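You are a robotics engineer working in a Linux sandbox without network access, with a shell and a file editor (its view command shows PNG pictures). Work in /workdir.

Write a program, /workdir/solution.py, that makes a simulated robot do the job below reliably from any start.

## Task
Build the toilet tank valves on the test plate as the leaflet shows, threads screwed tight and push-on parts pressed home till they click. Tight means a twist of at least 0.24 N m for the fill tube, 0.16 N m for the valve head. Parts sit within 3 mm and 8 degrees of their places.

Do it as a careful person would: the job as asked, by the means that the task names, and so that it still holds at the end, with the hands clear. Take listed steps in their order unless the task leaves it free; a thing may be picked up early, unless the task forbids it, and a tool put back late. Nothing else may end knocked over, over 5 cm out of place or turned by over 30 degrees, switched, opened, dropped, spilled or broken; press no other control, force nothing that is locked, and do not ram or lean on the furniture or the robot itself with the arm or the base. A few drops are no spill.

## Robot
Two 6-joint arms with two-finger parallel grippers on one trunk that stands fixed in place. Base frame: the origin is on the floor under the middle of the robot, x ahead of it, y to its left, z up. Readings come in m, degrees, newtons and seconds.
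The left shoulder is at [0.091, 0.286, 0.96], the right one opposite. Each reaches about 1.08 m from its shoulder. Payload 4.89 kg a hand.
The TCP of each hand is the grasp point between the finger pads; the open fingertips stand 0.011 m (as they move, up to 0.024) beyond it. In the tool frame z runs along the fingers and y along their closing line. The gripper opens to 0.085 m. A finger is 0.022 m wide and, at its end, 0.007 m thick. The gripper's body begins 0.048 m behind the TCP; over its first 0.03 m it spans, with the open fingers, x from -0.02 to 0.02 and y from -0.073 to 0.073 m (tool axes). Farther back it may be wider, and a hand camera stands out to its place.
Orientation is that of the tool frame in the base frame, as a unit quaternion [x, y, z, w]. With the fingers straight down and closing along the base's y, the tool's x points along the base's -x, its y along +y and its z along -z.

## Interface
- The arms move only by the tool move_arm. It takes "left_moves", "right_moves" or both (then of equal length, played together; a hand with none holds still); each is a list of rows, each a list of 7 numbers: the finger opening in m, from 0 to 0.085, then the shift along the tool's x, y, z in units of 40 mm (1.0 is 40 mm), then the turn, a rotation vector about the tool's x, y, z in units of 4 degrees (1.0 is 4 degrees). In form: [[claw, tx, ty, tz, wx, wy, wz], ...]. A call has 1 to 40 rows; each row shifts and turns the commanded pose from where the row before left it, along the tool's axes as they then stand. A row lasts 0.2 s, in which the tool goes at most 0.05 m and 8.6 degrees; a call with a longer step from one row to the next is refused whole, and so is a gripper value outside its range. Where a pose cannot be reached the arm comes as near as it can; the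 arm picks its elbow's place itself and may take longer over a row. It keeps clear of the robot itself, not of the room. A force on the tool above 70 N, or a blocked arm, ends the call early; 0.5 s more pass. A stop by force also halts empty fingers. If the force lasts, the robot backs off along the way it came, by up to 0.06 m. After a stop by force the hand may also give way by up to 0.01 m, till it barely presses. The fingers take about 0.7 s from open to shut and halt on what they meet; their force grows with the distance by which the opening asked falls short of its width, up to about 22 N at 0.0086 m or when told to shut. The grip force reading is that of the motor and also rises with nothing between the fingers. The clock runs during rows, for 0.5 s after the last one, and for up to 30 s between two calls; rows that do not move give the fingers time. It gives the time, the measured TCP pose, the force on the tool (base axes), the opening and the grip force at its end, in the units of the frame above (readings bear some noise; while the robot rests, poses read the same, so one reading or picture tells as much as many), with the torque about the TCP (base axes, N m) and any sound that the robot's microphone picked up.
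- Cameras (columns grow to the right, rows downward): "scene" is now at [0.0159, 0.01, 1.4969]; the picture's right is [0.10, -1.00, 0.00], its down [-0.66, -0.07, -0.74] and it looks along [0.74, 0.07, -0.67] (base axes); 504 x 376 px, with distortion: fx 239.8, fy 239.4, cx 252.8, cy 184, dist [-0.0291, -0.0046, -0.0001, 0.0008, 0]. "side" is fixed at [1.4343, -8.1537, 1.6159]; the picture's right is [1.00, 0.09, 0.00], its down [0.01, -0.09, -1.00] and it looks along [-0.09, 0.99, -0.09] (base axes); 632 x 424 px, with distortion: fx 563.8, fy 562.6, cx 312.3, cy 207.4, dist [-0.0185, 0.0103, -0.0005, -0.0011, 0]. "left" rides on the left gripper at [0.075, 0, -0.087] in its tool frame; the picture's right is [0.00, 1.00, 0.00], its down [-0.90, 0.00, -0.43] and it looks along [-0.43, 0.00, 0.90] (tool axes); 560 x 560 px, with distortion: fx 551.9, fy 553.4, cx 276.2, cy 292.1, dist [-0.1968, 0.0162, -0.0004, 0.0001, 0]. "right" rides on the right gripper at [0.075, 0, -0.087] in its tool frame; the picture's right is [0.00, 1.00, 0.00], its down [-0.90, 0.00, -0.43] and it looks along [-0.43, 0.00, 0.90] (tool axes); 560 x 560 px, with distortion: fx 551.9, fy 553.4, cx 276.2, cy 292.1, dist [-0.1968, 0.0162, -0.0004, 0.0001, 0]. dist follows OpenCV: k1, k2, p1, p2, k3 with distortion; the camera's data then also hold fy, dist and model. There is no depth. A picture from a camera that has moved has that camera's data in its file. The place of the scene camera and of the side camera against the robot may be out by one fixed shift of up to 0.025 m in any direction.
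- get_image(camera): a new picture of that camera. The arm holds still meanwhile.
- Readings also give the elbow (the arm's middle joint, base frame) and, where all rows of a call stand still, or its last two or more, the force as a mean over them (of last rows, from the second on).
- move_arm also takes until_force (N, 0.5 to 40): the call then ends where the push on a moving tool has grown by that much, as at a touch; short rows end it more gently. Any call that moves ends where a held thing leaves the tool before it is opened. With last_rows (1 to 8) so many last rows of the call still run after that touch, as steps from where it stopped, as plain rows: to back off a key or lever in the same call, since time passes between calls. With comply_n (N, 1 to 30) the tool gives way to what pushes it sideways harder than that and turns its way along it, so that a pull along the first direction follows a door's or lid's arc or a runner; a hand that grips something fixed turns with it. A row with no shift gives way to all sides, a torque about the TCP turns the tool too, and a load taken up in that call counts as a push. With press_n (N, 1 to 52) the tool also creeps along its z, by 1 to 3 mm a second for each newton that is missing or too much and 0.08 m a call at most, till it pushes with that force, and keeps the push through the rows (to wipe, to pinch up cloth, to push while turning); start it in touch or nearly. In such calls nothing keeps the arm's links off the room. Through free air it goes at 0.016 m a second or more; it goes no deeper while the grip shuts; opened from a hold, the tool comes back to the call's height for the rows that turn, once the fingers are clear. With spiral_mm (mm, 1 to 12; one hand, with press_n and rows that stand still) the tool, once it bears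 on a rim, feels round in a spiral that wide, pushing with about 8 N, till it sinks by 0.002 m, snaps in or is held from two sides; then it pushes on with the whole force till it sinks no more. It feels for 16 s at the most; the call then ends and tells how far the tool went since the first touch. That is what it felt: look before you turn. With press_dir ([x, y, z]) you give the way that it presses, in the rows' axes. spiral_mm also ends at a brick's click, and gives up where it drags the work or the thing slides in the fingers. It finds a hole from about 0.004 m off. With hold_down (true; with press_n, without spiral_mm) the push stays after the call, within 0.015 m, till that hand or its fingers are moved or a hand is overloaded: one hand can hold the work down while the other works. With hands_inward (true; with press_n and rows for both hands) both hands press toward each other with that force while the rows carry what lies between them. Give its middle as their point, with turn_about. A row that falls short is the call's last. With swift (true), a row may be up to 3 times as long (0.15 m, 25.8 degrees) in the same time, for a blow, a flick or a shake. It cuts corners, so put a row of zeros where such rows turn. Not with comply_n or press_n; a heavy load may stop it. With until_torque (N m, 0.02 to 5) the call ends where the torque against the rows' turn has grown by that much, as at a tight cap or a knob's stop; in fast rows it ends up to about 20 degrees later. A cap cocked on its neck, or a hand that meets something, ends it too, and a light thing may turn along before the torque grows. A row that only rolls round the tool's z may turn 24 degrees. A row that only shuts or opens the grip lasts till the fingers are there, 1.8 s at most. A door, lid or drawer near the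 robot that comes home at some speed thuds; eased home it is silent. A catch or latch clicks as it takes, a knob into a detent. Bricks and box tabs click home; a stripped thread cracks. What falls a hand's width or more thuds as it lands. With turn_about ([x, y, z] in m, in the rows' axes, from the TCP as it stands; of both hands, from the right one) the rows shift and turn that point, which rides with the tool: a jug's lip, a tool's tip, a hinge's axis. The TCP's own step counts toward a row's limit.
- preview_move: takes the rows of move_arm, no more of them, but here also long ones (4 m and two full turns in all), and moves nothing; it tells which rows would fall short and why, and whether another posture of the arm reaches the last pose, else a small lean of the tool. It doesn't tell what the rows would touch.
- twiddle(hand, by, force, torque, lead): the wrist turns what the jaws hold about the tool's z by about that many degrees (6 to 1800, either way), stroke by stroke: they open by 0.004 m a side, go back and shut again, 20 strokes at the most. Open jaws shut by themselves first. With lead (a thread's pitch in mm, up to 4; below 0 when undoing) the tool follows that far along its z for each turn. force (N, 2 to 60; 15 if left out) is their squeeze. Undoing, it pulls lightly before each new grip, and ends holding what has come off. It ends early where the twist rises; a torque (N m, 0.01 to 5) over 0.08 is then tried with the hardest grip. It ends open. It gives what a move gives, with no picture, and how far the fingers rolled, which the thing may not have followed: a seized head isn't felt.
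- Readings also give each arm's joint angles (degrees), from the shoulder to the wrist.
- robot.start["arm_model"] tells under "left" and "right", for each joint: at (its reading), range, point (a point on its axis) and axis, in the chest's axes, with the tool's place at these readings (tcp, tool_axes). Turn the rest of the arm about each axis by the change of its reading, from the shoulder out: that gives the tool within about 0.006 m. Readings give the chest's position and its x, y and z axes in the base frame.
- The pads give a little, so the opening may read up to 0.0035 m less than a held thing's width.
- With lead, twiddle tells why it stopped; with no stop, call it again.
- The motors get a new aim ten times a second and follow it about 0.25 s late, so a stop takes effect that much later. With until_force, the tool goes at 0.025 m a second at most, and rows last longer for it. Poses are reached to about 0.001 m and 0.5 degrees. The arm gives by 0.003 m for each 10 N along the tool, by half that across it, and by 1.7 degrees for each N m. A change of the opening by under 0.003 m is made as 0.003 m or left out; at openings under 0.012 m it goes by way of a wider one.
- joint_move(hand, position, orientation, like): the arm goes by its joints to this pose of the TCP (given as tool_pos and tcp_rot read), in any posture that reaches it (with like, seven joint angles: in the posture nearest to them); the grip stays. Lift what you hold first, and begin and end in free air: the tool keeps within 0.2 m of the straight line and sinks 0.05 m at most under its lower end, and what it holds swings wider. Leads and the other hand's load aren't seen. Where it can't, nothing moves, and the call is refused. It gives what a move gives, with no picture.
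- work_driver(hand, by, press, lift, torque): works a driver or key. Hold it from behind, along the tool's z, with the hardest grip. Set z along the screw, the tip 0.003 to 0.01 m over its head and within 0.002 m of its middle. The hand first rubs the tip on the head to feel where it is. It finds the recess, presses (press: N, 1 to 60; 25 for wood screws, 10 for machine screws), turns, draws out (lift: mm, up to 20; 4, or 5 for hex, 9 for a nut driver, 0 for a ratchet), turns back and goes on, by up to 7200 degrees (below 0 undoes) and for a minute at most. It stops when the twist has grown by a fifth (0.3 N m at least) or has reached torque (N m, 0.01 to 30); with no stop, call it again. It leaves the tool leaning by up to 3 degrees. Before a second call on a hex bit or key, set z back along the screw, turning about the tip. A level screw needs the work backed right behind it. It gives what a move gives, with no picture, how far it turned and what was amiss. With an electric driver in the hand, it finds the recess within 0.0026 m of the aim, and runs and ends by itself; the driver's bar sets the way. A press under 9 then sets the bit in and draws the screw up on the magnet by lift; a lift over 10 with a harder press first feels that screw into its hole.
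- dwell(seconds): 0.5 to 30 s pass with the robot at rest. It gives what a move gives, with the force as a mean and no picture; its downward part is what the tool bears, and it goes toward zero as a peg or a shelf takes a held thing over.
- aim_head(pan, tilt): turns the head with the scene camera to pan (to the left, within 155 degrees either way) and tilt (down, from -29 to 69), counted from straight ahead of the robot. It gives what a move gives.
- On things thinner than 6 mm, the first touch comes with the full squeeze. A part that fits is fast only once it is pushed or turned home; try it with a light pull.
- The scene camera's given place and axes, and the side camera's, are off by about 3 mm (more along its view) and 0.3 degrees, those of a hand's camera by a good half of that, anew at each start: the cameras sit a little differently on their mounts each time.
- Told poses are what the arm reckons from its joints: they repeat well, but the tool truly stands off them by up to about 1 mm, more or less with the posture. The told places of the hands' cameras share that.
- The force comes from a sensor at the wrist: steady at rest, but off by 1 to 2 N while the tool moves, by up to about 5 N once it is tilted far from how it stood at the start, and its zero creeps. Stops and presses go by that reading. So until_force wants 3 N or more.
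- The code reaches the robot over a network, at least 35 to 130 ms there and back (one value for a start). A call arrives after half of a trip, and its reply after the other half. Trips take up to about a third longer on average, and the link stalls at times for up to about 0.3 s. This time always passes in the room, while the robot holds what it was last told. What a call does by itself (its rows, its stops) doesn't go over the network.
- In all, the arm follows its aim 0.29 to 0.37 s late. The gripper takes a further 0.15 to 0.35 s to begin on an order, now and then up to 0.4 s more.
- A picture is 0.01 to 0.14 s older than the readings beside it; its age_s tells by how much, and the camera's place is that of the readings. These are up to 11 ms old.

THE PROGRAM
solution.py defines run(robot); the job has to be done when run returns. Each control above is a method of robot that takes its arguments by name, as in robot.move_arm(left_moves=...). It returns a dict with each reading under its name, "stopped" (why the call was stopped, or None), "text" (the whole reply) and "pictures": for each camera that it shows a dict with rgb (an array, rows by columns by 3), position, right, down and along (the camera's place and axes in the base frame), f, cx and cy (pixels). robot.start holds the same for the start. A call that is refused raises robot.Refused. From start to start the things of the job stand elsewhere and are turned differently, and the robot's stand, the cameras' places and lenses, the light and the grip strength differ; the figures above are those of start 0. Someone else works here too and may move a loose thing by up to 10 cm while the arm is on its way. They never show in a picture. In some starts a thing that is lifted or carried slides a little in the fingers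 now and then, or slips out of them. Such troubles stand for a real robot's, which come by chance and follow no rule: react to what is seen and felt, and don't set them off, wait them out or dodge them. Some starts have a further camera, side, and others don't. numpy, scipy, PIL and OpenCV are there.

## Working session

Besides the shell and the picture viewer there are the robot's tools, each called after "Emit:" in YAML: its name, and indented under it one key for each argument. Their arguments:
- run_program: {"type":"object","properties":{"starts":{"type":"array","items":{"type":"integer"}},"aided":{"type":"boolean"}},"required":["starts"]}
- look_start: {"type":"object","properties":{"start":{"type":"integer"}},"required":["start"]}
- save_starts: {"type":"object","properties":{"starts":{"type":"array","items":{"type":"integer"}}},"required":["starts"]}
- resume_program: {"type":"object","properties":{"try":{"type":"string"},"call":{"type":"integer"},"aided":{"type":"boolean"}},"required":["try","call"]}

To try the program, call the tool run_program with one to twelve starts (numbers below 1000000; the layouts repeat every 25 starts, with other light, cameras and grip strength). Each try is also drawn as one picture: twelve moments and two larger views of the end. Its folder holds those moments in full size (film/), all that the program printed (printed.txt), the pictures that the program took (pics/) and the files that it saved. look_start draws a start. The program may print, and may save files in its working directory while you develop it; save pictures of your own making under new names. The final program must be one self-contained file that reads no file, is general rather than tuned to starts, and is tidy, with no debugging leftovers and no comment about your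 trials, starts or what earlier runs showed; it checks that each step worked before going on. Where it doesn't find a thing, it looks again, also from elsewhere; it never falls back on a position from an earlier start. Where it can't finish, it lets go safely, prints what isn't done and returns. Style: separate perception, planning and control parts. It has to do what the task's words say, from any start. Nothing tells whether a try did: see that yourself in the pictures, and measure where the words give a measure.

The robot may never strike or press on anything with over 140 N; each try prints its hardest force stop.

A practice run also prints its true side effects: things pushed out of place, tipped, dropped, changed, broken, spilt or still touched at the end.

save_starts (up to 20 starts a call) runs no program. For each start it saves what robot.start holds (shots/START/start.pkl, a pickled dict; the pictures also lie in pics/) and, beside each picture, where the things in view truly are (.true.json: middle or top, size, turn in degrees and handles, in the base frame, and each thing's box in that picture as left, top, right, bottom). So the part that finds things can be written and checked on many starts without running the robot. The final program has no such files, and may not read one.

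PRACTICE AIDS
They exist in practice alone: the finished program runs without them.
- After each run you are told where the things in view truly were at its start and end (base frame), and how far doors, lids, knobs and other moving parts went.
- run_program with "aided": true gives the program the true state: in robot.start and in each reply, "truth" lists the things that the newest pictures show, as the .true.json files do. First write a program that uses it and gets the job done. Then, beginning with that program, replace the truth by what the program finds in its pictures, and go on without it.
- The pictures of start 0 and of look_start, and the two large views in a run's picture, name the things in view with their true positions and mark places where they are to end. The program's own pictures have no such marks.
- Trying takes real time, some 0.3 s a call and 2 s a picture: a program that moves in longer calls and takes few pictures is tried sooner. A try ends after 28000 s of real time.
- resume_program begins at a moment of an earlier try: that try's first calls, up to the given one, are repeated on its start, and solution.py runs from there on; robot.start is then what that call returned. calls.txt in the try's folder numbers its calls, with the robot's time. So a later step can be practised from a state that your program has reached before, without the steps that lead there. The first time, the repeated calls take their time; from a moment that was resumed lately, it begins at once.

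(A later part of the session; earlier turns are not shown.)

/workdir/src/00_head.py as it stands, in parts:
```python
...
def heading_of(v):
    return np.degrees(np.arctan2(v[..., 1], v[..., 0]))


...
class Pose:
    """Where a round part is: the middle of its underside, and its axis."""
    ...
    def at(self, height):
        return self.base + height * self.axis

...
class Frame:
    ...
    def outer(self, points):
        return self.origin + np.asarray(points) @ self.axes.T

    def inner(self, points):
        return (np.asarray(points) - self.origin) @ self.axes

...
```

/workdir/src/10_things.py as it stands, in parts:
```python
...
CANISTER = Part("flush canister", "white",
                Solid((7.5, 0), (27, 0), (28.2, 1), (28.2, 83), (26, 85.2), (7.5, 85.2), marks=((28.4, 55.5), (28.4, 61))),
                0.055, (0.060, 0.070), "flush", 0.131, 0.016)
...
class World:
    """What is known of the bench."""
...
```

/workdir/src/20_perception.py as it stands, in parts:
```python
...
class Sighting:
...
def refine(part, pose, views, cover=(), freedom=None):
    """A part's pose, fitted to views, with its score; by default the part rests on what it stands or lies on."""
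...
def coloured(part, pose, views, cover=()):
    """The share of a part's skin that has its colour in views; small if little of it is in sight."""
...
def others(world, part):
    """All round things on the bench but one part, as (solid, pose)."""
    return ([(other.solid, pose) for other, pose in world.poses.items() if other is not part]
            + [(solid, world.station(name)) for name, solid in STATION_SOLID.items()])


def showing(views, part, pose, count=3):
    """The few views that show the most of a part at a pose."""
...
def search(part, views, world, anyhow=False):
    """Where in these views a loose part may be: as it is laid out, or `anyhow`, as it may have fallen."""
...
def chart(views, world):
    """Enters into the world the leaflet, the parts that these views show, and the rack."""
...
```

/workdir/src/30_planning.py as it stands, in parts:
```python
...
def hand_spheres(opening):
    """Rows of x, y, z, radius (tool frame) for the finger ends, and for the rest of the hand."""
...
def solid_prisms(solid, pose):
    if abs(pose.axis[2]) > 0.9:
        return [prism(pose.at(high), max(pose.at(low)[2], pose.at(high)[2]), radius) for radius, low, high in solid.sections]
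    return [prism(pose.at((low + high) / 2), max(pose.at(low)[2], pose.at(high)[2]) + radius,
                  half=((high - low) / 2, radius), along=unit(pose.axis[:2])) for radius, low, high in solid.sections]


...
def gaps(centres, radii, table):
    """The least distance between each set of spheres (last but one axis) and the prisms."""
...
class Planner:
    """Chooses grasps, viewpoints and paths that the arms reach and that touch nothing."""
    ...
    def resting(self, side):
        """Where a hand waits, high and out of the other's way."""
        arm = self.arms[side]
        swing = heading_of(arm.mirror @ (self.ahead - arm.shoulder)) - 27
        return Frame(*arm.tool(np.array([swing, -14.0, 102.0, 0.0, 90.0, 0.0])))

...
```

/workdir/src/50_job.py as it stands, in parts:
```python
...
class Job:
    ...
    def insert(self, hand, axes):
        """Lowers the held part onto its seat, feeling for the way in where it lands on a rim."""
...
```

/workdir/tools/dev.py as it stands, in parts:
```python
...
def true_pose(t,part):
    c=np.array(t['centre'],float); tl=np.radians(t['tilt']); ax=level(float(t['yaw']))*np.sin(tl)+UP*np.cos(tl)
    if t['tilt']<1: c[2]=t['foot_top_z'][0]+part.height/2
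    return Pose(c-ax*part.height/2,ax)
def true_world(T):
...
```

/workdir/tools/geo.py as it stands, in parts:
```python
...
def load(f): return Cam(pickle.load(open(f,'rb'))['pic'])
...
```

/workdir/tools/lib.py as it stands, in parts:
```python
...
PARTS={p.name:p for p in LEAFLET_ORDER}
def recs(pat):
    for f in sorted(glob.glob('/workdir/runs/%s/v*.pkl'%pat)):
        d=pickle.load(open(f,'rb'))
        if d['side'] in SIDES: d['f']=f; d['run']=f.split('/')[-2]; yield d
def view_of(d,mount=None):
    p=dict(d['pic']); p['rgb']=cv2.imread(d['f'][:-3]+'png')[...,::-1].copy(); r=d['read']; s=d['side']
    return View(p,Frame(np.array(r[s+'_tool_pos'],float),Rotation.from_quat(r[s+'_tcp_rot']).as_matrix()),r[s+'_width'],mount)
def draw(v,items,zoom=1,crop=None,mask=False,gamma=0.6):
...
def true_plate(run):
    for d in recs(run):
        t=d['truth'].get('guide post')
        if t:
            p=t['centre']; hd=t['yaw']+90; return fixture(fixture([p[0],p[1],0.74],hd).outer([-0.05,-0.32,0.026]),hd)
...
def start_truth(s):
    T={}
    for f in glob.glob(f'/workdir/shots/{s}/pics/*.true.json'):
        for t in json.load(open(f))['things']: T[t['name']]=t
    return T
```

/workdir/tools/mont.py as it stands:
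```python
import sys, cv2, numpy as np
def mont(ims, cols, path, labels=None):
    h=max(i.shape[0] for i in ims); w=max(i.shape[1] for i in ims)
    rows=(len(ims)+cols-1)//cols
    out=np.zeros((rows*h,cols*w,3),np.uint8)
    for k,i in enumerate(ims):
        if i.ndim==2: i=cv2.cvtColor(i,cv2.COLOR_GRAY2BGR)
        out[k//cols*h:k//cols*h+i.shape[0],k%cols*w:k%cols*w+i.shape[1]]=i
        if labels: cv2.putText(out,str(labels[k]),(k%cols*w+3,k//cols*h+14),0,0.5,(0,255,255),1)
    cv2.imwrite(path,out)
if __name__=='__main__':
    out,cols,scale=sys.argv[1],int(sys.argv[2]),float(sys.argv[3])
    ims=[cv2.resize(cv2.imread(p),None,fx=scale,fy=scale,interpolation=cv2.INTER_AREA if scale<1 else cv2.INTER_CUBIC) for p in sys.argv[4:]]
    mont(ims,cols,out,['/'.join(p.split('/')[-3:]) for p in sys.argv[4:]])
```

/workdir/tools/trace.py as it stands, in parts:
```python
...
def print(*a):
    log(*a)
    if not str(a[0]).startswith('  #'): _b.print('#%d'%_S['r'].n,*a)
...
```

View /workdir/tmp/m.png

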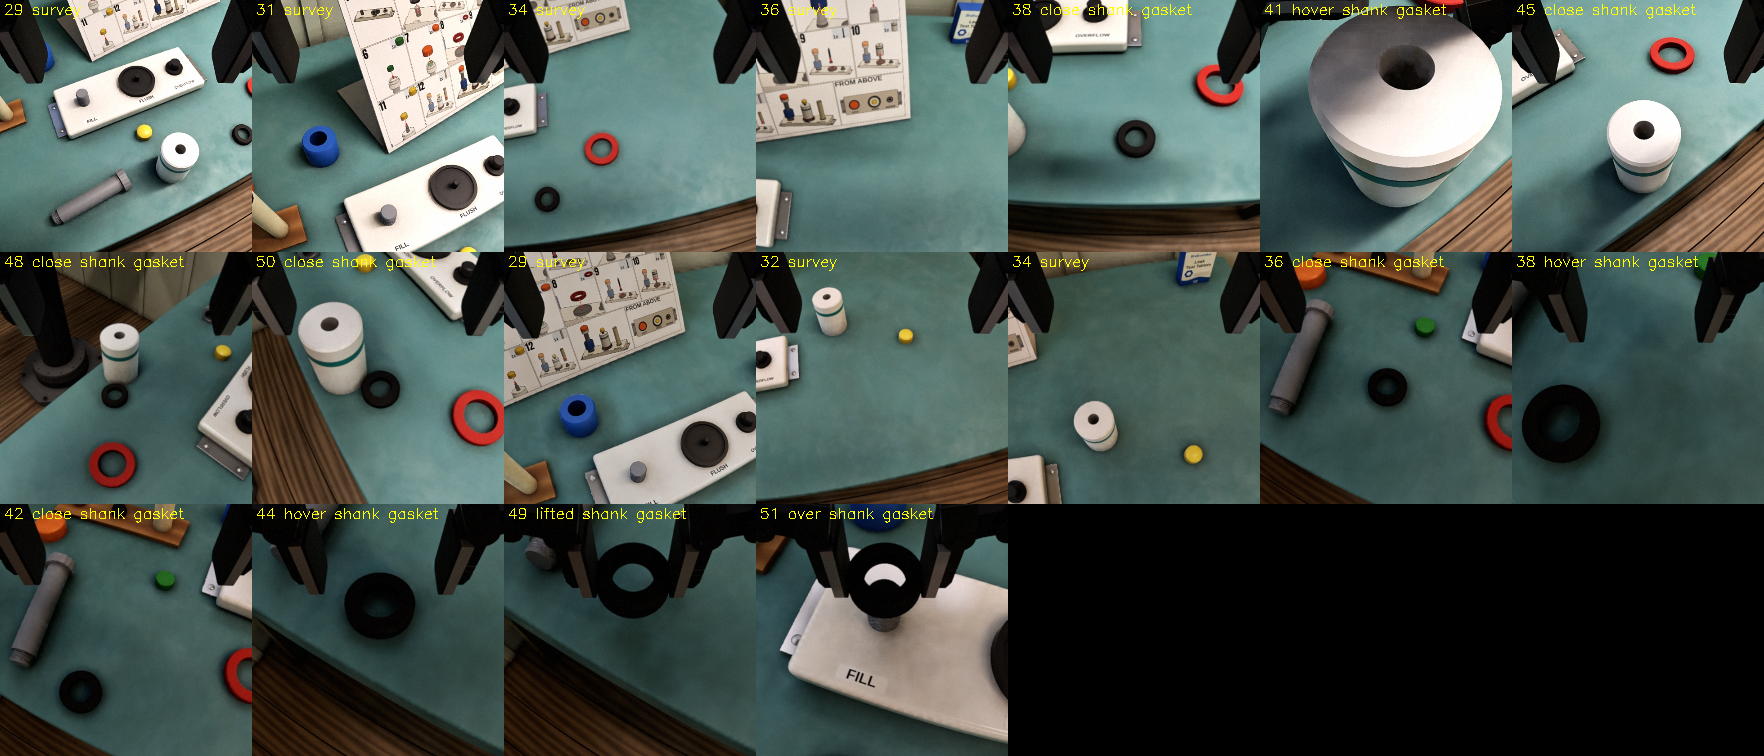

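```bash
cd /workdir && sed -n 38,43p runs/015_start0/calls.txt | cut -c1-250; python - <<'EOF'
import sys; sys.path.insert(0,'tools')
from lib import *
st=pickle.load(open('shots/0/start.pkl','rb')); P=Planner(st); w=P.world=true_world(start_truth(0)); P.ahead=P.ahead
w.leaflet=None
d=pickle.load(open('runs/015_start0/v041.pkl','rb')); goal=view_of(d).tool
path=P.path('left',P.resting('left'),goal,0.057)
tab=np.array(solid_prisms(CANISTER.solid,w.poses[CANISTER])); f,b=hand_spheres(0.057); sp=np.concatenate([f,b])
tab2=np.array(solid_prisms(CANISTER.solid,Pose(np.array([0.662,-0.208,0.74]))))
np.set_printoptions(precision=3)
for t in path: print(t.origin,'%.0f'%heading_of(-t.axes[:,0]),'gap %.3f'%gaps(t.outer(sp[:,:3]),sp[:,3],tab),'%.3f'%gaps(t.outer(sp[:,:3]),sp[:,3],tab2))
print(d['truth']['flush canister'],d['truth']['shank gasket'])
EOF
```

```text
38 109.8 s get_image
39 114.2 s move_arm
40 121.2 s move_arm
41 121.3 s get_image
42 122.3 s move_arm
43 125.0 s move_armTraceback (most recent call last):
  File "<stdin>", line 5, in <module>
  File "/workdir/tools/lib.py", line 12, in view_of
    p=dict(d['pic']); p['rgb']=cv2.imread(d['f'][:-3]+'png')[...,::-1].copy(); r=d['read']; s=d['side']
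                                          ~^^^^^
KeyError: 'f'
```

```bash
cd /workdir && python - <<'EOF'
import sys; sys.path.insert(0,'tools')
from lib import *
st=pickle.load(open('shots/0/start.pkl','rb')); P=Planner(st); w=P.world=true_world(start_truth(0)); P.ahead=P.ahead
w.leaflet=None
d=[d for d in recs('015_start0') if 'v041' in d['f']][0]; goal=view_of(d).tool
path=P.path('left',P.resting('left'),goal,0.057)
tab=np.array(solid_prisms(CANISTER.solid,w.poses[CANISTER])); f,b=hand_spheres(0.057); sp=np.concatenate([f,b])
tab2=np.array(solid_prisms(CANISTER.solid,Pose(np.array([0.662,-0.208,0.74]))))
np.set_printoptions(precision=3)
for t in path: print(t.origin,'%.0f'%heading_of(-t.axes[:,0]),'gap %.3f'%gaps(t.outer(sp[:,:3]),sp[:,3],tab),'%.3f'%gaps(t.outer(sp[:,:3]),sp[:,3],tab2))
print(d['truth']['flush canister'],d['truth']['shank gasket'])
EOF
```

```text
[0.484 0.34  1.146] 8 gap 0.500 0.594
[0.502 0.331 1.148] 6 gap 0.488 0.583
[0.521 0.321 1.148] 5 gap 0.475 0.570
[0.539 0.31  1.147] 3 gap 0.461 0.557
[0.558 0.297 1.145] 2 gap 0.446 0.543
[0.575 0.284 1.142] 0 gap 0.431 0.528
[0.593 0.27  1.138] -1 gap 0.414 0.511
[0.61  0.254 1.133] -3 gap 0.397 0.494
[0.626 0.238 1.127] -4 gap 0.379 0.476
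[0.641 0.221 1.12 ] -6 gap 0.361 0.458
[0.656 0.202 1.111] -7 gap 0.342 0.438
[0.67  0.183 1.102] -9 gap 0.322 0.417
[0.682 0.163 1.092] -10 gap 0.301 0.396
[0.694 0.142 1.081] -12 gap 0.280 0.373
[0.705 0.121 1.068] -13 gap 0.259 0.350
[0.714 0.099 1.055] -15 gap 0.237 0.326
[0.722 0.077 1.041] -16 gap 0.216 0.301
[0.729 0.054 1.026] -18 gap 0.194 0.276
[0.734 0.03  1.011] -19 gap 0.173 0.250
[0.738 0.007 0.994] -21 gap 0.152 0.223
[ 0.74  -0.017  0.977] -22 gap 0.132 0.195
[ 0.741 -0.041  0.959] -24 gap 0.114 0.167
[ 0.74  -0.065  0.94 ] -25 gap 0.095 0.139
[ 0.738 -0.089  0.921] -27 gap 0.078 0.109
[ 0.734 -0.113  0.901] -28 gap 0.060 0.080
[ 0.729 -0.136  0.88 ] -29 gap 0.044 0.050
[ 0.722 -0.159  0.859] -31 gap 0.040 0.021
[ 0.713 -0.181  0.837] -32 gap 0.050 -0.004
[ 0.703 -0.203  0.815] -34 gap 0.057 -0.007
[ 0.692 -0.224  0.793] -35 gap 0.073 0.006
{'name': 'flush canister', 'centre': [0.662, -0.208, 0.783], 'size': [0.055, 0.055, 0.085], 'yaw': -174.0, 'tilt': 1, 'foot_top_z': [0.74, 0.826]} {'name': 'shank gasket', 'centre': [0.688, -0.249, 0.745], 'size': [0.041, 0.041, 0.01], 'yaw': -78.0, 'tilt': 0, 'foot_top_z': [0.74, 0.75]}
```

```bash
cd /workdir && python - <<'EOF'
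import sys; sys.path.insert(0,'tools')
from lib import *
ims=[];lb=[]
for run,tag,k in (('015_start7','close fill',0),('015_start8','close fill',0),('015_start16','survey',0),('015_start16','survey',1),('015_start4','close fill',0),('015_start4','close fill',1),('015_start4','close fill',2),('015_start4','close fill',3)):
    R=[d for d in recs(run) if tag in d['tag']]
    if k<len(R): d=R[k]; ims.append(cv2.resize(cv2.imread(d['f'][:-3]+'png')[::-1,::-1],None,fx=.8,fy=.8)); lb.append(run+d['f'][-8:])
mont(ims,4,'tmp/m.png',lb)
EOF
grep -A14 "find fill" runs/015_start4/log.txt | cut -c1-220; grep -A16 "find fill" runs/015_start11/log.txt | cut -c1-220;  grep -A22 "find valve cap" runs/015_start11/log.txt | cut -c1-220; grep -A14 "find stop" runs/015_start11/log.txt | cut -c1-220
```

```text
== find fill tube #49
 found 1 views score 0.74 [113.3 259.1  -5. ] [  0.  -99.8  -5.9] err [-2.5 -1.2  0.8] tilt 92
 take left Grasp(tilt=np.int64(100), height=0.075, across=0.0, depth=0.006, cost=np.float64(1.7666666666666668)) final False cost 4.0
  #55 149s l 10 {'until_force': 6} [0.9803, 0.1175, 0.7732] F [0.2, 0.9, -0.6] Tz -0.03 w 0.0429 0.1  
 held 0.76 moved [ 0.3 -0.4  0.4] 0.2 err [-0.1 -0.7 -1.2] tilt 92
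  #60 162s l 14 {'until_force': 4} [0.7893, 0.3653, 0.7756] F [0.4, -0.9, -0.1] Tz -0.01 w 0.0265 32.1 row 11 (left hand): FORCE 
== find fill tube #62
 found 1 views score 0.79 [-81.9 506.5  -4.8] [  0.8 -99.8  -5.5] err [-1.6 -1.1  1.3] tilt 93
 take left Grasp(tilt=np.int64(40), height=0.1, across=0.0, depth=0.006, cost=np.float64(0.6666666666666666)) final True cost 0.9
  #68 182s l 11 {'until_force': 6} [0.7887, 0.3226, 0.7672] F [0.5, -0.5, 0.5] Tz 0.05 w 0.0429 0.1  
 held 0.78 moved [-0.  -0.2  0.3] 0.1 err [ 0.  -2.3  0.1] tilt 93
  #72 190s l 35  [0.8369, 0.1714, 0.9106] F [-0.2, 0.6, -0.1] Tz -0.05 w 0.0 25.8 row 22 (left hand): the held thing left the tool 
fill tube: the left hand was stopped: stopped in row 22 (left hand): the held thing left the tool; the commanded pose is now the measured one
== find fill tube #74
 found 1 views score 0.79 [-140.1  380.6   -3. ] [-49.2 -86.8  -7.2] err [-2.3 -1.2  2. ] tilt 93
 take left Grasp(tilt=np.int64(50), height=0.1, across=0.0, depth=0.006, cost=np.float64(0.8333333333333334)) final True cost 1.1
  #82 211s l 11 {'until_force': 6} [0.6744, 0.2138, 0.7695] F [0.1, 0.0, 0.8] Tz 0.01 w 0.0437 0.1  
 held 0.78 moved [-0.5 -0.2  0.3] 0.2 err [-0.7 -1.4  0.3] tilt 93
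 held 0.76 moved [-1.2  0.1  0.9] 0.5 err [-2.4 -0.   0.9] tilt 3
  #89 226s l 15 {'until_force': 4} [0.855, 0.0308, 0.9098] F [-0.7, 0.3, 1.0] Tz -0.01 w 0.0269 31.4 row 6 (left hand): FORCE 
SPIRAL fill tube [-0.3 -0.3 21.6]
  #90 231s l 5 {'press_n': 8, 'spiral_mm': 5} [0.8535, 0.0309, 0.8954] F [-0.7, 0.3, 1.7] Tz 0.05 w 0.0265 31.6 row 5 (left hand): it sank and bears again, or is held from two sides ['the left tool went since the first t
  #91 233s l 7 {'until_force': 4} [0.8535, 0.0309, 0.8954] F [-0.4, 0.0, 1.8] Tz 0.05 w 0.0265 31.3 row 3 (left hand): FORCE 
 inserted [-0.2 -0.   7.4]
  #96 294s l 0 {'by': 720, 'force': 20, 'torque': 0.32, 'lead': 2} [0.8702, 0.0253, 0.8995] F [-0.3, 0.2, -0.3] Tz -0.02 w 0.0398 0.1  ['fingers rolled: 720.0', 'strokes: 6']
  #97 332s l 0 {'by': 720, 'force': 20, 'torque': 0.32, 'lead': 2} [0.8705, 0.0256, 0.8983] F [0.4, -0.4, 0.5] Tz -0.01 w 0.0406 0.1 the twist at the wrist rose to the torque asked for ['fingers rolled: 367.0', 'strokes:
 seated 0.66 [-0.8  0.   0.1] err [-0.9 -0.2  0.4] tilt 0
== find float cup #100
== find fill tube #57
 found 1 views score 0.69 [-83.  335.7  -6.4] [-97.9 -19.8  -5.6] err [-1.1 -0.2 -1.5] tilt 92
 take right Grasp(tilt=np.int64(-20), height=0.1, across=0.0, depth=0.006, cost=np.float64(0.3333333333333333)) final True cost 0.7
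  #63 152s r 12 {'until_force': 6} [0.6733, 0.193, 0.7584] F [-2.7, 0.3, -2.1] Tz -0.02 w 0.0432 0.0  
 held 0.71 moved [ 0.6 -0.   0.2] 0.3 err [-1.1 -0.  -2.2] tilt 92
 held 0.62 moved [ 0.2  0.2 -3.9] 0.2 err [-1.   0.8  4. ] tilt 1
  #71 170s r 14 {'until_force': 4} [0.8699, -0.0294, 0.8995] F [-0.1, 0.4, 0.9] Tz 0.02 w 0.0267 27.7 row 9 (right hand): FORCE 
SPIRAL fill tube [-0.5  0.5 11.5]
  #72 175s r 5 {'press_n': 8, 'spiral_mm': 5} [0.8697, -0.0295, 0.8993] F [1.6, 1.2, 0.6] Tz -0.03 w 0.0267 27.6 row 5 (right hand): it sank and bears again, or is held from two sides ['the right tool went since the firs
  #73 176s r 15 {'until_force': 4} [0.8697, -0.0295, 0.8993] F [0.4, 0.2, 1.1] Tz -0.02 w 0.0267 28.0 row 3 (right hand): FORCE 
SPIRAL fill tube [ 0.2  0.8 11.3]
  #74 184s r 5 {'press_n': 8, 'spiral_mm': 5} [0.8703, -0.0296, 0.8988] F [-0.5, 0.3, 0.9] Tz 0.05 w 0.0267 27.6 row 5 (right hand): it sank and bears again, or is held from two sides ['the right tool went since the firs
  #75 185s r 15 {'until_force': 4} [0.8704, -0.0296, 0.8988] F [-0.1, 0.1, 0.4] Tz 0.02 w 0.0267 27.8 row 3 (right hand): FORCE 
 inserted [-0.5  0.5 10.8]
  #80 248s r 0 {'by': 720, 'force': 20, 'torque': 0.32, 'lead': 2} [0.8697, -0.0243, 0.8977] F [-0.1, 0.4, 0.1] Tz -0.01 w 0.0403 0.0  ['fingers rolled: 720.0', 'strokes: 6']
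  #81 287s r 0 {'by': 720, 'force': 20, 'torque': 0.32, 'lead': 2} [0.8701, -0.0243, 0.8964] F [0.2, 0.4, 0.2] Tz 0.0 w 0.0403 0.1 the twist at the wrist rose to the torque asked for ['fingers rolled: 373.0', 'strokes: 5
 seated 0.59 [-0.3 -0.1  0.7] err [-0.2  0.1 -0.1] tilt 0
== find valve cap #144
 found 1 views score 1.00 [-21.3 398.9 -26. ] [ -0.   0. 100.] err [ 0.9  0.2 -0.9] tilt 0
 take left Grasp(tilt=13, height=np.float64(0.0030971524858414414), across=np.float64(0.0039000000000000003), depth=0.0, cost=0.43333333333333335) final True cost 0.4
  #151 524s l 8 {'until_force': 6} [0.8485, 0.2768, 0.7667] F [1.3, -0.5, -0.2] Tz 0.04 w 0.062 0.0  
  #153 528s l 4  [0.848, 0.2768, 0.7967] F [1.0, -0.4, -1.4] Tz 0.02 w 0.0353 1.4 row 4 (left hand): the held thing left the tool 
valve cap: it left the fingers
== find valve cap #155
 found 1 views score 1.00 [-21.5 394.8 -26. ] [ -0.   0. 100.] err [ 0.7  0.  -0.9] tilt 0
 take left Grasp(tilt=13, height=np.float64(0.0030971524858414414), across=np.float64(0.0039000000000000003), depth=0.0, cost=0.43333333333333335) final True cost 0.4
  #163 543s l 8 {'until_force': 6} [0.8483, 0.2728, 0.7666] F [0.7, 0.0, -0.2] Tz 0.04 w 0.0624 0.0  
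 held 0.99 moved [-0.2 -0.2 -0.1] 0.0 err [ 1.   0.6 -1.4] tilt 0
 held 0.97 moved [-0.  -0.   0.1] 0.0 err [ 0.4  1.  -1.1] tilt 0
  #170 556s l 15 {'until_force': 4} [0.8686, -0.0261, 0.95] F [0.9, 0.0, -1.2] Tz 0.01 w 0.0459 27.4 row 9 (left hand): FORCE 
SPIRAL valve cap [ 0.2 -0.1  7.7]
  #171 563s l 5 {'press_n': 8, 'spiral_mm': 5} [0.8677, -0.0253, 0.944] F [2.7, -0.9, 0.9] Tz 0.04 w 0.0459 28.1 row 5 (left hand): it sank and bears again, or is held from two sides ['the left tool went since the first 
  #172 564s l 7 {'until_force': 4} [0.8678, -0.0254, 0.944] F [2.3, -0.9, 0.6] Tz 0.03 w 0.0459 27.3 row 4 (left hand): FORCE 
 inserted [-0.2  0.6  1.7]
  #173 566s l 5 {'press_n': 15} [0.868, -0.0256, 0.9425] F [5.8, -2.0, 14.7] Tz 0.01 w 0.0459 27.5  ['heard: snap']
 seated 0.91 [ 0.5 -0.1 -0.1] err [ 0.6  0.1 -2. ] tilt 0
== find flush seal #177
 found 1 views score 0.96 [-122.1   83.5  -26. ] [  0.  -0. 100.] err [ 0.9  0.1 -2.1] tilt 0
 take right Grasp(tilt=0, height=np.float64(0.003), across=np.float64(0.0), depth=0.0, cost=0.0) final True cost 0.0
  #184 588s r 6 {'until_force': 6} [0.7479, -0.036, 0.7614] F [0.1, 0.3, 0.6] Tz 0.01 w 0.0742 0.1  
 held 0.77 moved [ 0.2 -0.1  0.5] 0.1 err [ 0.6  0.8 -2. ] tilt 0
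 held 0.68 moved [-0.4  0.   0. ] 0.1 err [ 0.   0.2 -3.3] tilt 0
  #191 602s r 15 {'until_force': 4} [0.8698, -0.1352, 0.7937] F [-0.4, -0.1, 0.7] Tz 0.01 w 0.0597 27.9 row 14 (right hand): FORCE 
 inserted [ 0.3 -0.4 -0.6]
 seated 0.80 [-0.4 -0.6  0.9] err [ 0.3  0.6 -1.2] tilt 0
== find guide post #195
== find stop knob #232
 found 1 views score 1.00 [  11. -386.  -26.] [  0.  -0. 100.] err [ 0.2  0.1 -1.4] tilt 0
 take right Grasp(tilt=0, height=np.float64(0.0015), across=np.float64(0.0), depth=0.0, cost=0.0) final True cost 0.0
  #238 698s r 7 {'until_force': 6} [0.8796, -0.5062, 0.7644] F [-0.6, 0.1, 0.7] Tz 0.01 w 0.0446 0.1  
 held 0.95 moved [ 0.2 -0.   0.2] 0.0 err [ 0.2  0.2 -1.5] tilt 0
 held 0.94 moved [0. 0. 0.] 0.0 err [ 0.4  0.1 -1.9] tilt 0
  #245 712s r 14 {'until_force': 4} [0.8706, -0.134, 0.9109] F [-0.6, 0.1, 1.2] Tz 0.02 w 0.0277 27.4 row 12 (right hand): FORCE 
 inserted [0.5 0.6 1.3]
  #246 714s r 5 {'press_n': 15} [0.8708, -0.1339, 0.9107] F [-2.5, -0.2, 14.3] Tz 0.01 w 0.0277 27.7  
  #247 716s r 5 {'press_n': 21} [0.8709, -0.1343, 0.9065] F [-0.5, 0.4, 16.0] Tz 0.02 w 0.0277 28.5  
PUSH from top stop knob
  #251 724s r 12 {'until_force': 4} [0.8691, -0.135, 0.9285] F [-0.3, 0.0, 2.7] Tz 0.01 w 0.0 17.8 row 9 (right hand): FORCE 
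  #252 726s r 5 {'press_n': 22} [0.8691, -0.1347, 0.9272] F [-3.0, -0.6, 20.4] Tz -0.01 w 0.0 18.4  ['heard: snap']
 seated 0.66 [0.1 0.1 0.8] err [-0.2  0.3 -1.5] tilt 0
== find overflow tube #255
```

View /workdir/tmp/m.png

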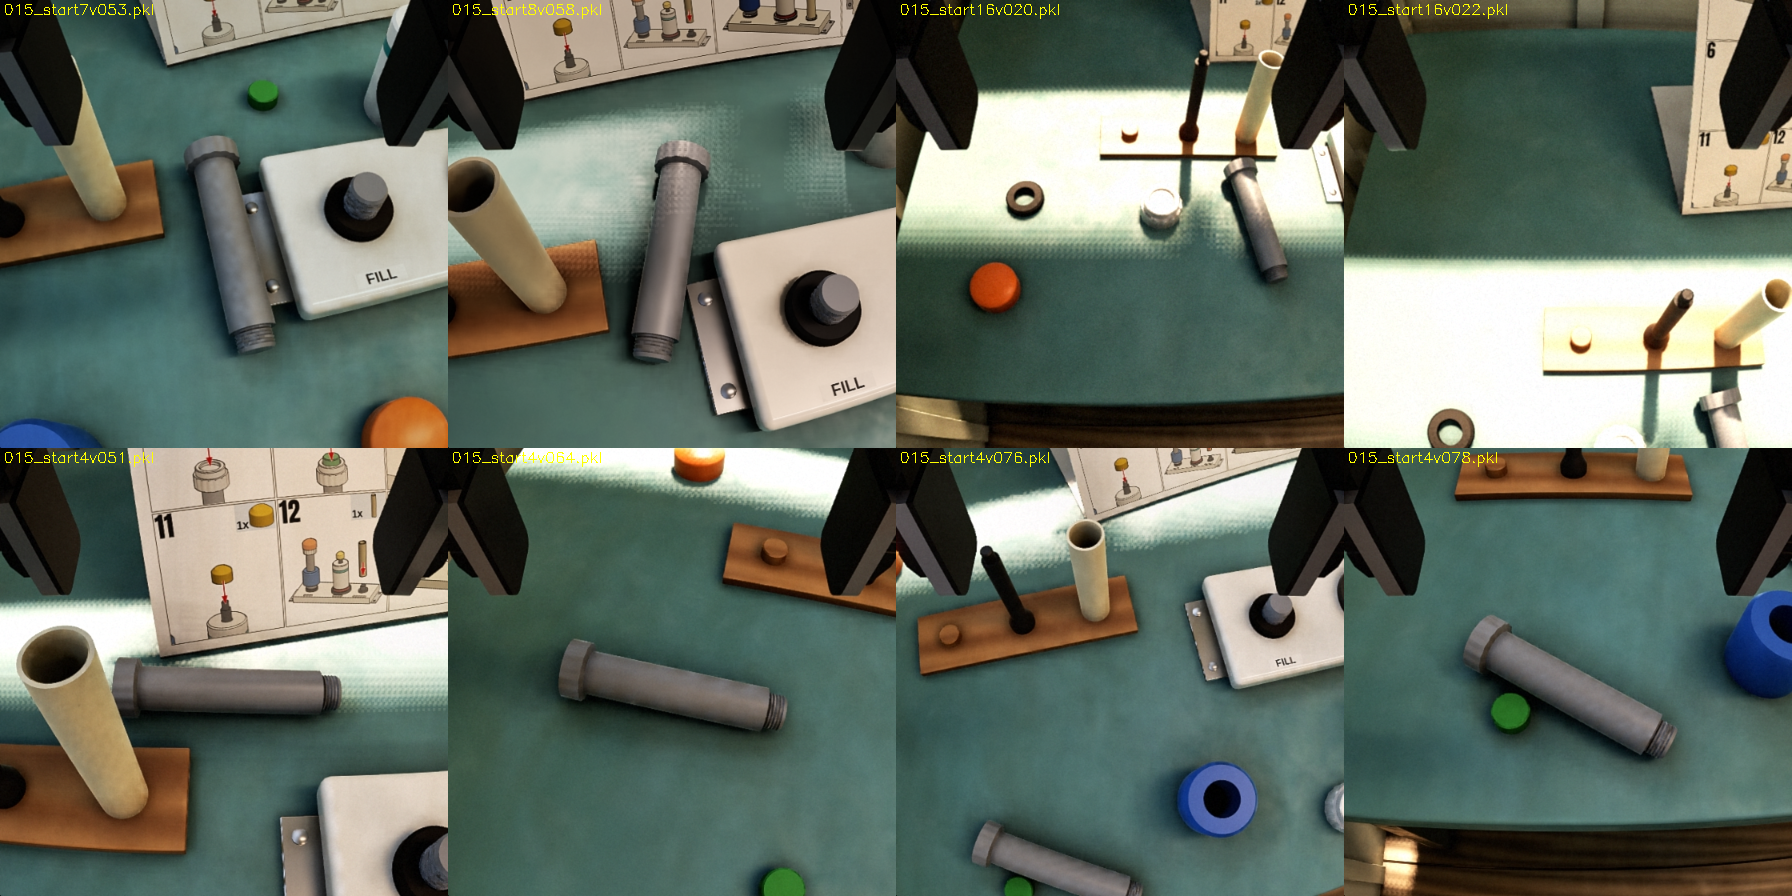

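```bash
cd /workdir && cat > tools/t12.py <<'EOF'
from lib import *
run=sys.argv[1]; part=PARTS[sys.argv[2]]
R=list(recs(run)); pl=true_plate(run); w=World(pl)
vs=[view_of(d) for d in R if d['tag']=='survey']; T={}
for d in R:
    if d['tag']=='survey': T.update(d['truth'])
chart(vs,w); ims=[]; lb=[]
for c in search(part,vs,w)[:6]+[Sighting(true_pose(T[part.name],part),0)]:
    sh=showing(vs,part,c.pose); r=refine(part,c.pose,sh,others(w,part))
    print('%.2f'%c.score,pl.inner(c.pose.base)*1e3,len(sh),'%.2f'%r.score,'col %.2f'%coloured(part,r.pose,sh),(r.pose.at(part.height/2)-T[part.name]['centre'])*1e3)
    for v in sh[:1]:
        ims.append(draw(v,[(part.solid,r.pose)],2,(r.pose.at(part.height/2),60),gamma=1.5)); lb.append('%.2f'%r.score)
v=sh[0]; ims.append(draw(v,[],2,(r.pose.at(part.height/2),60),gamma=1.5)); lb.append('')
mont(ims,8,'tmp/m.png',lb)
EOF
python tools/t12.py 015_start16 "valve head"
```

```text
0.34 [-129.49  -95.72  -26.  ] 2 0.21 col 0.92 [ -78.27 -453.62   -1.2 ]
0.32 [-54.81 352.95 -26.  ] 1 0.28 col 0.88 [-4.49 -3.43 -1.2 ]
0.31 [ 434.65 -559.31  -26.  ] 1 0.33 col 1.00 [ 485.18 -917.     -1.2 ]
0.29 [-101.82 -136.72  -26.  ] 2 0.04 col 0.69 [ -51.65 -493.82   -1.2 ]
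0.27 [-10.68 304.38 -26.  ] 2 0.14 col 1.00 [ 40.39 -53.77  -1.2 ]
0.24 [ 42.18 284.76 -26.  ] 3 0.14 col 0.92 [ 94.05 -73.08  -1.2 ]
0.00 [-51. 358. -26.] 1 0.36 col 1.00 [ 1.73 -2.62 -1.2 ]
```

View /workdir/tmp/m.png

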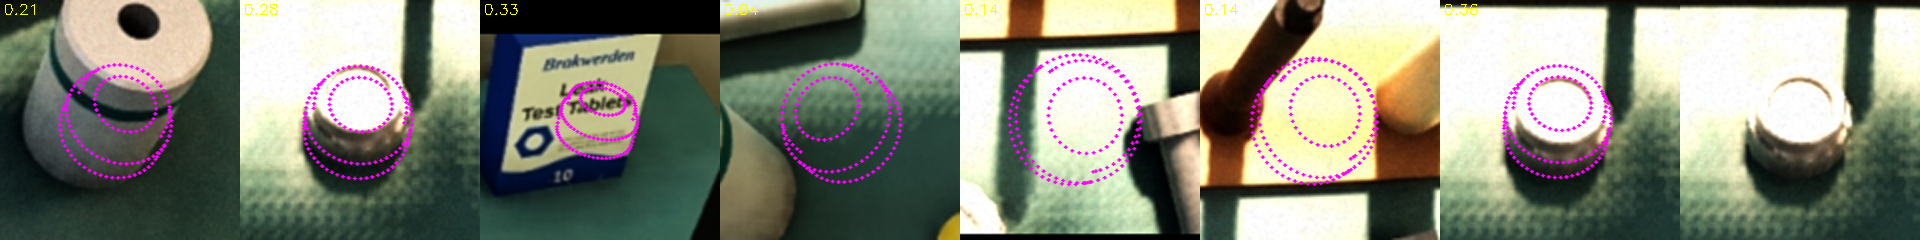

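```bash
cd /workdir && ls && wc -l src/*.py tools/*.py && cat src/00_head.py src/10_things.py
```

```text
__pycache__
pics
runs
shots
solution.py
src
start0
tmp
tools
   102 src/00_head.py
   138 src/10_things.py
   581 src/20_perception.py
   472 src/30_planning.py
    99 src/40_control.py
   297 src/50_job.py
    42 tools/aided1.py
    86 tools/aided2.py
    38 tools/base.py
    11 tools/cal.py
    23 tools/col.py
    23 tools/collect.py
    39 tools/dev.py
    85 tools/exp.py
     5 tools/fl.py
    26 tools/geo.py
    39 tools/lib.py
    14 tools/mont.py
    12 tools/pick.py
    26 tools/plantest.py
    46 tools/prof.py
     7 tools/setsolid.py
    16 tools/t1.py
    18 tools/t10.py
     5 tools/t11.py
    14 tools/t12.py
    13 tools/t2.py
    13 tools/t3.py
     7 tools/t4.py
    20 tools/t5.py
    19 tools/t6.py
    23 tools/t7.py
    15 tools/t8.py
    14 tools/t9.py
    60 tools/trace.py
  2448 total
"""Builds the toilet tank valves on the test plate, in the order of the leaflet.

The file has five parts: the things (sizes of the parts and fixtures), perception
(finding them in the hand cameras' pictures), planning (grasps and paths), control
(moves and skills of a hand) and the job itself.
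Lengths are in m, angles in degrees, places in the robot's base frame.
"""
import re
from dataclasses import dataclass, field
from functools import cached_property, lru_cache
from itertools import chain

import cv2
import numpy as np
from scipy.spatial.transform import Rotation

UP = np.array([0.0, 0.0, 1.0])
SIDES = ("left", "right")


class Trouble(Exception):
    """A step did not go as planned; the message says how."""


class Missing(Trouble):
    """A part is nowhere to be seen."""


def unit(v):
    return v / np.maximum(np.linalg.norm(v, axis=-1, keepdims=True), 1e-12)


def level(heading):
    """Horizontal unit vector(s) of a heading."""
    a = np.radians(heading)
    return np.stack([np.cos(a), np.sin(a), np.zeros_like(a)], -1)


def heading_of(v):
    return np.degrees(np.arctan2(v[..., 1], v[..., 0]))


def rotation(vector):
    return Rotation.from_rotvec(vector).as_matrix()


def turn_between(a, b):
    """The smallest rotation that takes direction a to direction b."""
    normal = np.cross(a, b)
    return rotation(unit(normal) * np.arctan2(np.linalg.norm(normal), a @ b))


def angle_between(a, b):
    return float(np.degrees(np.arctan2(np.linalg.norm(np.cross(a, b)), a @ b)))


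@dataclass
class Pose:
    """Where a round part is: the middle of its underside, and its axis."""
    base: np.ndarray
    axis: np.ndarray = field(default_factory=UP.copy)

    @property
    def upright(self):
        return self.axis[2] > 0.9

    def at(self, height):
        return self.base + height * self.axis

    def raised(self, by):
        return Pose(self.base + by * UP, self.axis)


@dataclass
class Frame:
    """A place with axes (the columns of a rotation matrix): a tool pose or a fixture."""
    origin: np.ndarray
    axes: np.ndarray

    def outer(self, points):
        return self.origin + np.asarray(points) @ self.axes.T

    def inner(self, points):
        return (np.asarray(points) - self.origin) @ self.axes

    def carry(self, pose):
        return Pose(self.outer(pose.base), self.axes @ pose.axis)

    def relate(self, pose):
        return Pose(self.inner(pose.base), pose.axis @ self.axes)

    def compose(self, other):
        return Frame(self.outer(other.origin), self.axes @ other.axes)

    def shifted(self, by):
        return Frame(self.origin + by, self.axes)


def fixture(origin, heading):
    return Frame(np.array(origin, float), rotation(np.radians(heading) * UP))


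# ======================================================================================
# The things
# ======================================================================================

class Solid:
    """A body of revolution: the corners (radius, height, in mm) of half its cross-section.

    They run from the underside outwards, up the outside and back over the top.
    `marks` are further circles that show on it.
    """

    def __init__(self, *corners, marks=()):
        self.corners = np.array(corners, float) / 1000
        self.marks = np.array(marks, float).reshape(-1, 2) / 1000
        self.radius, self.height = self.corners.max(0)
        self.sides = np.roll(self.corners, -1, 0) - self.corners
        self.normals = unit(self.sides[:, ::-1] * (1, -1))
        self.sections = [(max(r, r + dr), h, h + dh) for (r, h), (dr, dh) in zip(self.corners, self.sides) if dh > 0]


@dataclass(frozen=True, eq=False)
class Part:
    """A round part, and how it is fitted. Heights of the fit count from the plate's top."""
    name: str
    colour: str
    solid: Solid
    width: float            # diameter where the fingers take it
    band: tuple             # heights between which they take it
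    station: str
    entry: float            # height of its underside where it first meets its seat
    home: float             # height of its underside when it is fitted
    sunk: float = 0.0       # how much of it is then out of the fingers' reach
    leeway: float = 0.005   # if it stops higher than this over where it should, it has landed on a rim
    soft: bool = False
    racked: bool = False    # it waits on a peg of the rack
    clicks: bool = False    # it is pushed on till it clicks
    twist: float = 0.0      # torque (N m) to screw it tight with; 0 if it has no thread

    @property
    def height(self):
        return self.solid.height

    @property
    def radius(self):
        return self.solid.radius


GASKET = Part("shank gasket", "black",
              Solid((11.8, 0), (21, 0), (21, 7), (19.3, 9.3), (11.8, 9.3)),
              0.041, (0, 0.010), "fill", 0.030, 0.0, soft=True)
FILL_TUBE = Part("fill tube", "grey",
                 Solid((11, 0), (17.5, 0), (17.5, 12), (13.5, 12), (13.5, 122), (11, 122), (11, 135), (7, 135),
                       (7, 20), (11, 20)),
                 0.027, (0.075, 0.100), "fill", 0.030, 0.010, twist=0.32)
FLOAT = Part("float cup", "blue",
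             Solid((14.1, 0), (27, 0), (28.9, 2), (28.9, 42.6), (26, 48), (14.1, 48)),
             0.056, (0.030, 0.036), "fill", 0.145, 0.022)
HEAD = Part("valve head", "white",
            Solid((11, 0), (22.6, 0), (22.6, 13.6), (19.3, 15), (19.3, 22.5), (18, 23.6), (13, 23.6), (13, 21), (0, 21),
                  (0, 12), (11, 12)),
            0.044, (0.001, 0.016), "fill", 0.145, 0.133, leeway=0.003, twist=0.21)
VALVE_SEAL = Part("valve seal", "green",
                  Solid((0, 0), (12, 0), (12, 10.5), (10.5, 12), (0, 12)),
                  0.024, (0, 0.012), "fill", 0.159, 0.155, sunk=0.002, soft=True)
CAP = Part("valve cap", "orange",
           Solid((20, 0), (23.8, 0), (23.8, 16.5), (19, 21), (10, 23), (0, 23), (0, 18), (20, 18)),
           0.046, (0.001, 0.018), "fill", 0.167, 0.150, leeway=0.004, clicks=True)
FLUSH_SEAL = Part("flush seal", "red",
                  Solid((18.7, 0), (30, 0), (30, 8.5), (18.7, 8.5)),
                  0.058, (0, 0.010), "flush", 0.020, 0.006, sunk=0.0015, soft=True)
POST = Part("guide post", "black",
            Solid((5, 0), (11.5, 0), (11.5, 8.4), (6.6, 17), (6.6, 113.4), (4.4, 113.4), (4.4, 124.5), (0, 124.5), (0, 12),
                  (5, 12)),
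            0.014, (0.075, 0.095), "flush", 0.020, 0.006, racked=True, clicks=True)
CANISTER = Part("flush canister", "white",
                Solid((7.5, 0), (27, 0), (28.2, 1), (28.2, 83), (26, 85.2), (7.5, 85.2), marks=((28.4, 55.5), (28.4, 61))),
                0.055, (0.060, 0.070), "flush", 0.131, 0.016)
KNOB = Part("stop knob", "yellow",
            Solid((5, 0), (14.2, 0), (14.2, 12.8), (11.6, 16.4), (5, 18), (0, 18), (0, 12), (5, 12)),
            0.028, (0.001, 0.014), "flush", 0.131, 0.119, clicks=True)
OVERFLOW = Part("overflow tube", "cream",
                Solid((11.3, 0), (13.7, 0), (13.7, 120), (11.3, 120)),
                0.027, (0.085, 0.105), "overflow", 0.022, 0.006, racked=True, clicks=True)
LEAFLET_ORDER = (GASKET, FILL_TUBE, FLOAT, HEAD, VALVE_SEAL, CAP, FLUSH_SEAL, POST, CANISTER, KNOB, OVERFLOW)

# The plate's frame lies in the middle of its top; x points away from its labels, y towards "fill".
PLATE_HALF = (0.053, 0.143)
PLATE_HEIGHT = 0.026
FLANGE_HALF = (0.038, 0.162)
STATION_Y = {"fill": 0.095, "flush": -0.015, "overflow": -0.100}
STATION_SOLID = {"fill": Solid((0, 0), (10.9, 0), (10.9, 27.7), (0, 27.7)),
                 "flush": Solid((0, 0), (35.8, 0), (35.8, 8), (30.7, 8), (30.7, 6), (4.3, 6), (4.3, 18.8), (0, 18.8)),
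                 "overflow": Solid((0, 0), (17.7, 0), (17.7, 5), (10.2, 5), (10.2, 19.6), (0, 19.6))}
# The bench that the plate is screwed to, in the plate's frame, and how far an arm may go beside it.
BENCH_X = (-0.25, 0.52)
BENCH_Y = (-0.65, 0.65)
WALL_Y = 0.715
# The rack's frame lies under the guide post, on the bench; its pegs stand along y.
RACK_HALF = (0.030, 0.105)
RACK_HEIGHT = 0.008
PEG_Y = (-0.070, 0.0, 0.070)
PEG = Solid((0, 0), (11, 0), (11, 10), (0, 10))
# The leaflet's frame lies in the middle of its lower edge; it leans back along x.
LEAFLET_SIZE = (0.425, 0.300)
LEAFLET_LEAN = 23.0
# The hand, in the tool's frame.
PAD_HALF = 0.011            # half the width of a finger
CAMERA_AT = np.array([0.075, 0.0, -0.087])
CAMERA_PITCH = 25.5         # the hand camera looks this much towards the fingers
WIDEST = 0.085


def fingertip(opening):
    """How far the fingertips stand beyond the TCP; they swing on an arc as they open."""
    return np.sqrt(0.057 ** 2 - (opening / 2 - 0.0055) ** 2) - 0.0326


@dataclass
class World:
    """What is known of the bench."""
    plate: Frame
    rack: Frame = None
    leaflet: Frame = None
    poses: dict = field(default_factory=dict)       # part -> Pose, for all that are not in a hand
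    fitted: list = field(default_factory=list)
    surveyed: bool = False

    @property
    def bench_z(self):
        return self.plate.origin[2] - PLATE_HEIGHT

    def station(self, name, height=0.0):
        return Pose(self.plate.outer([0, STATION_Y[name], height]))

    def place_of(self, part):
        return self.station(part.station, part.home)
```

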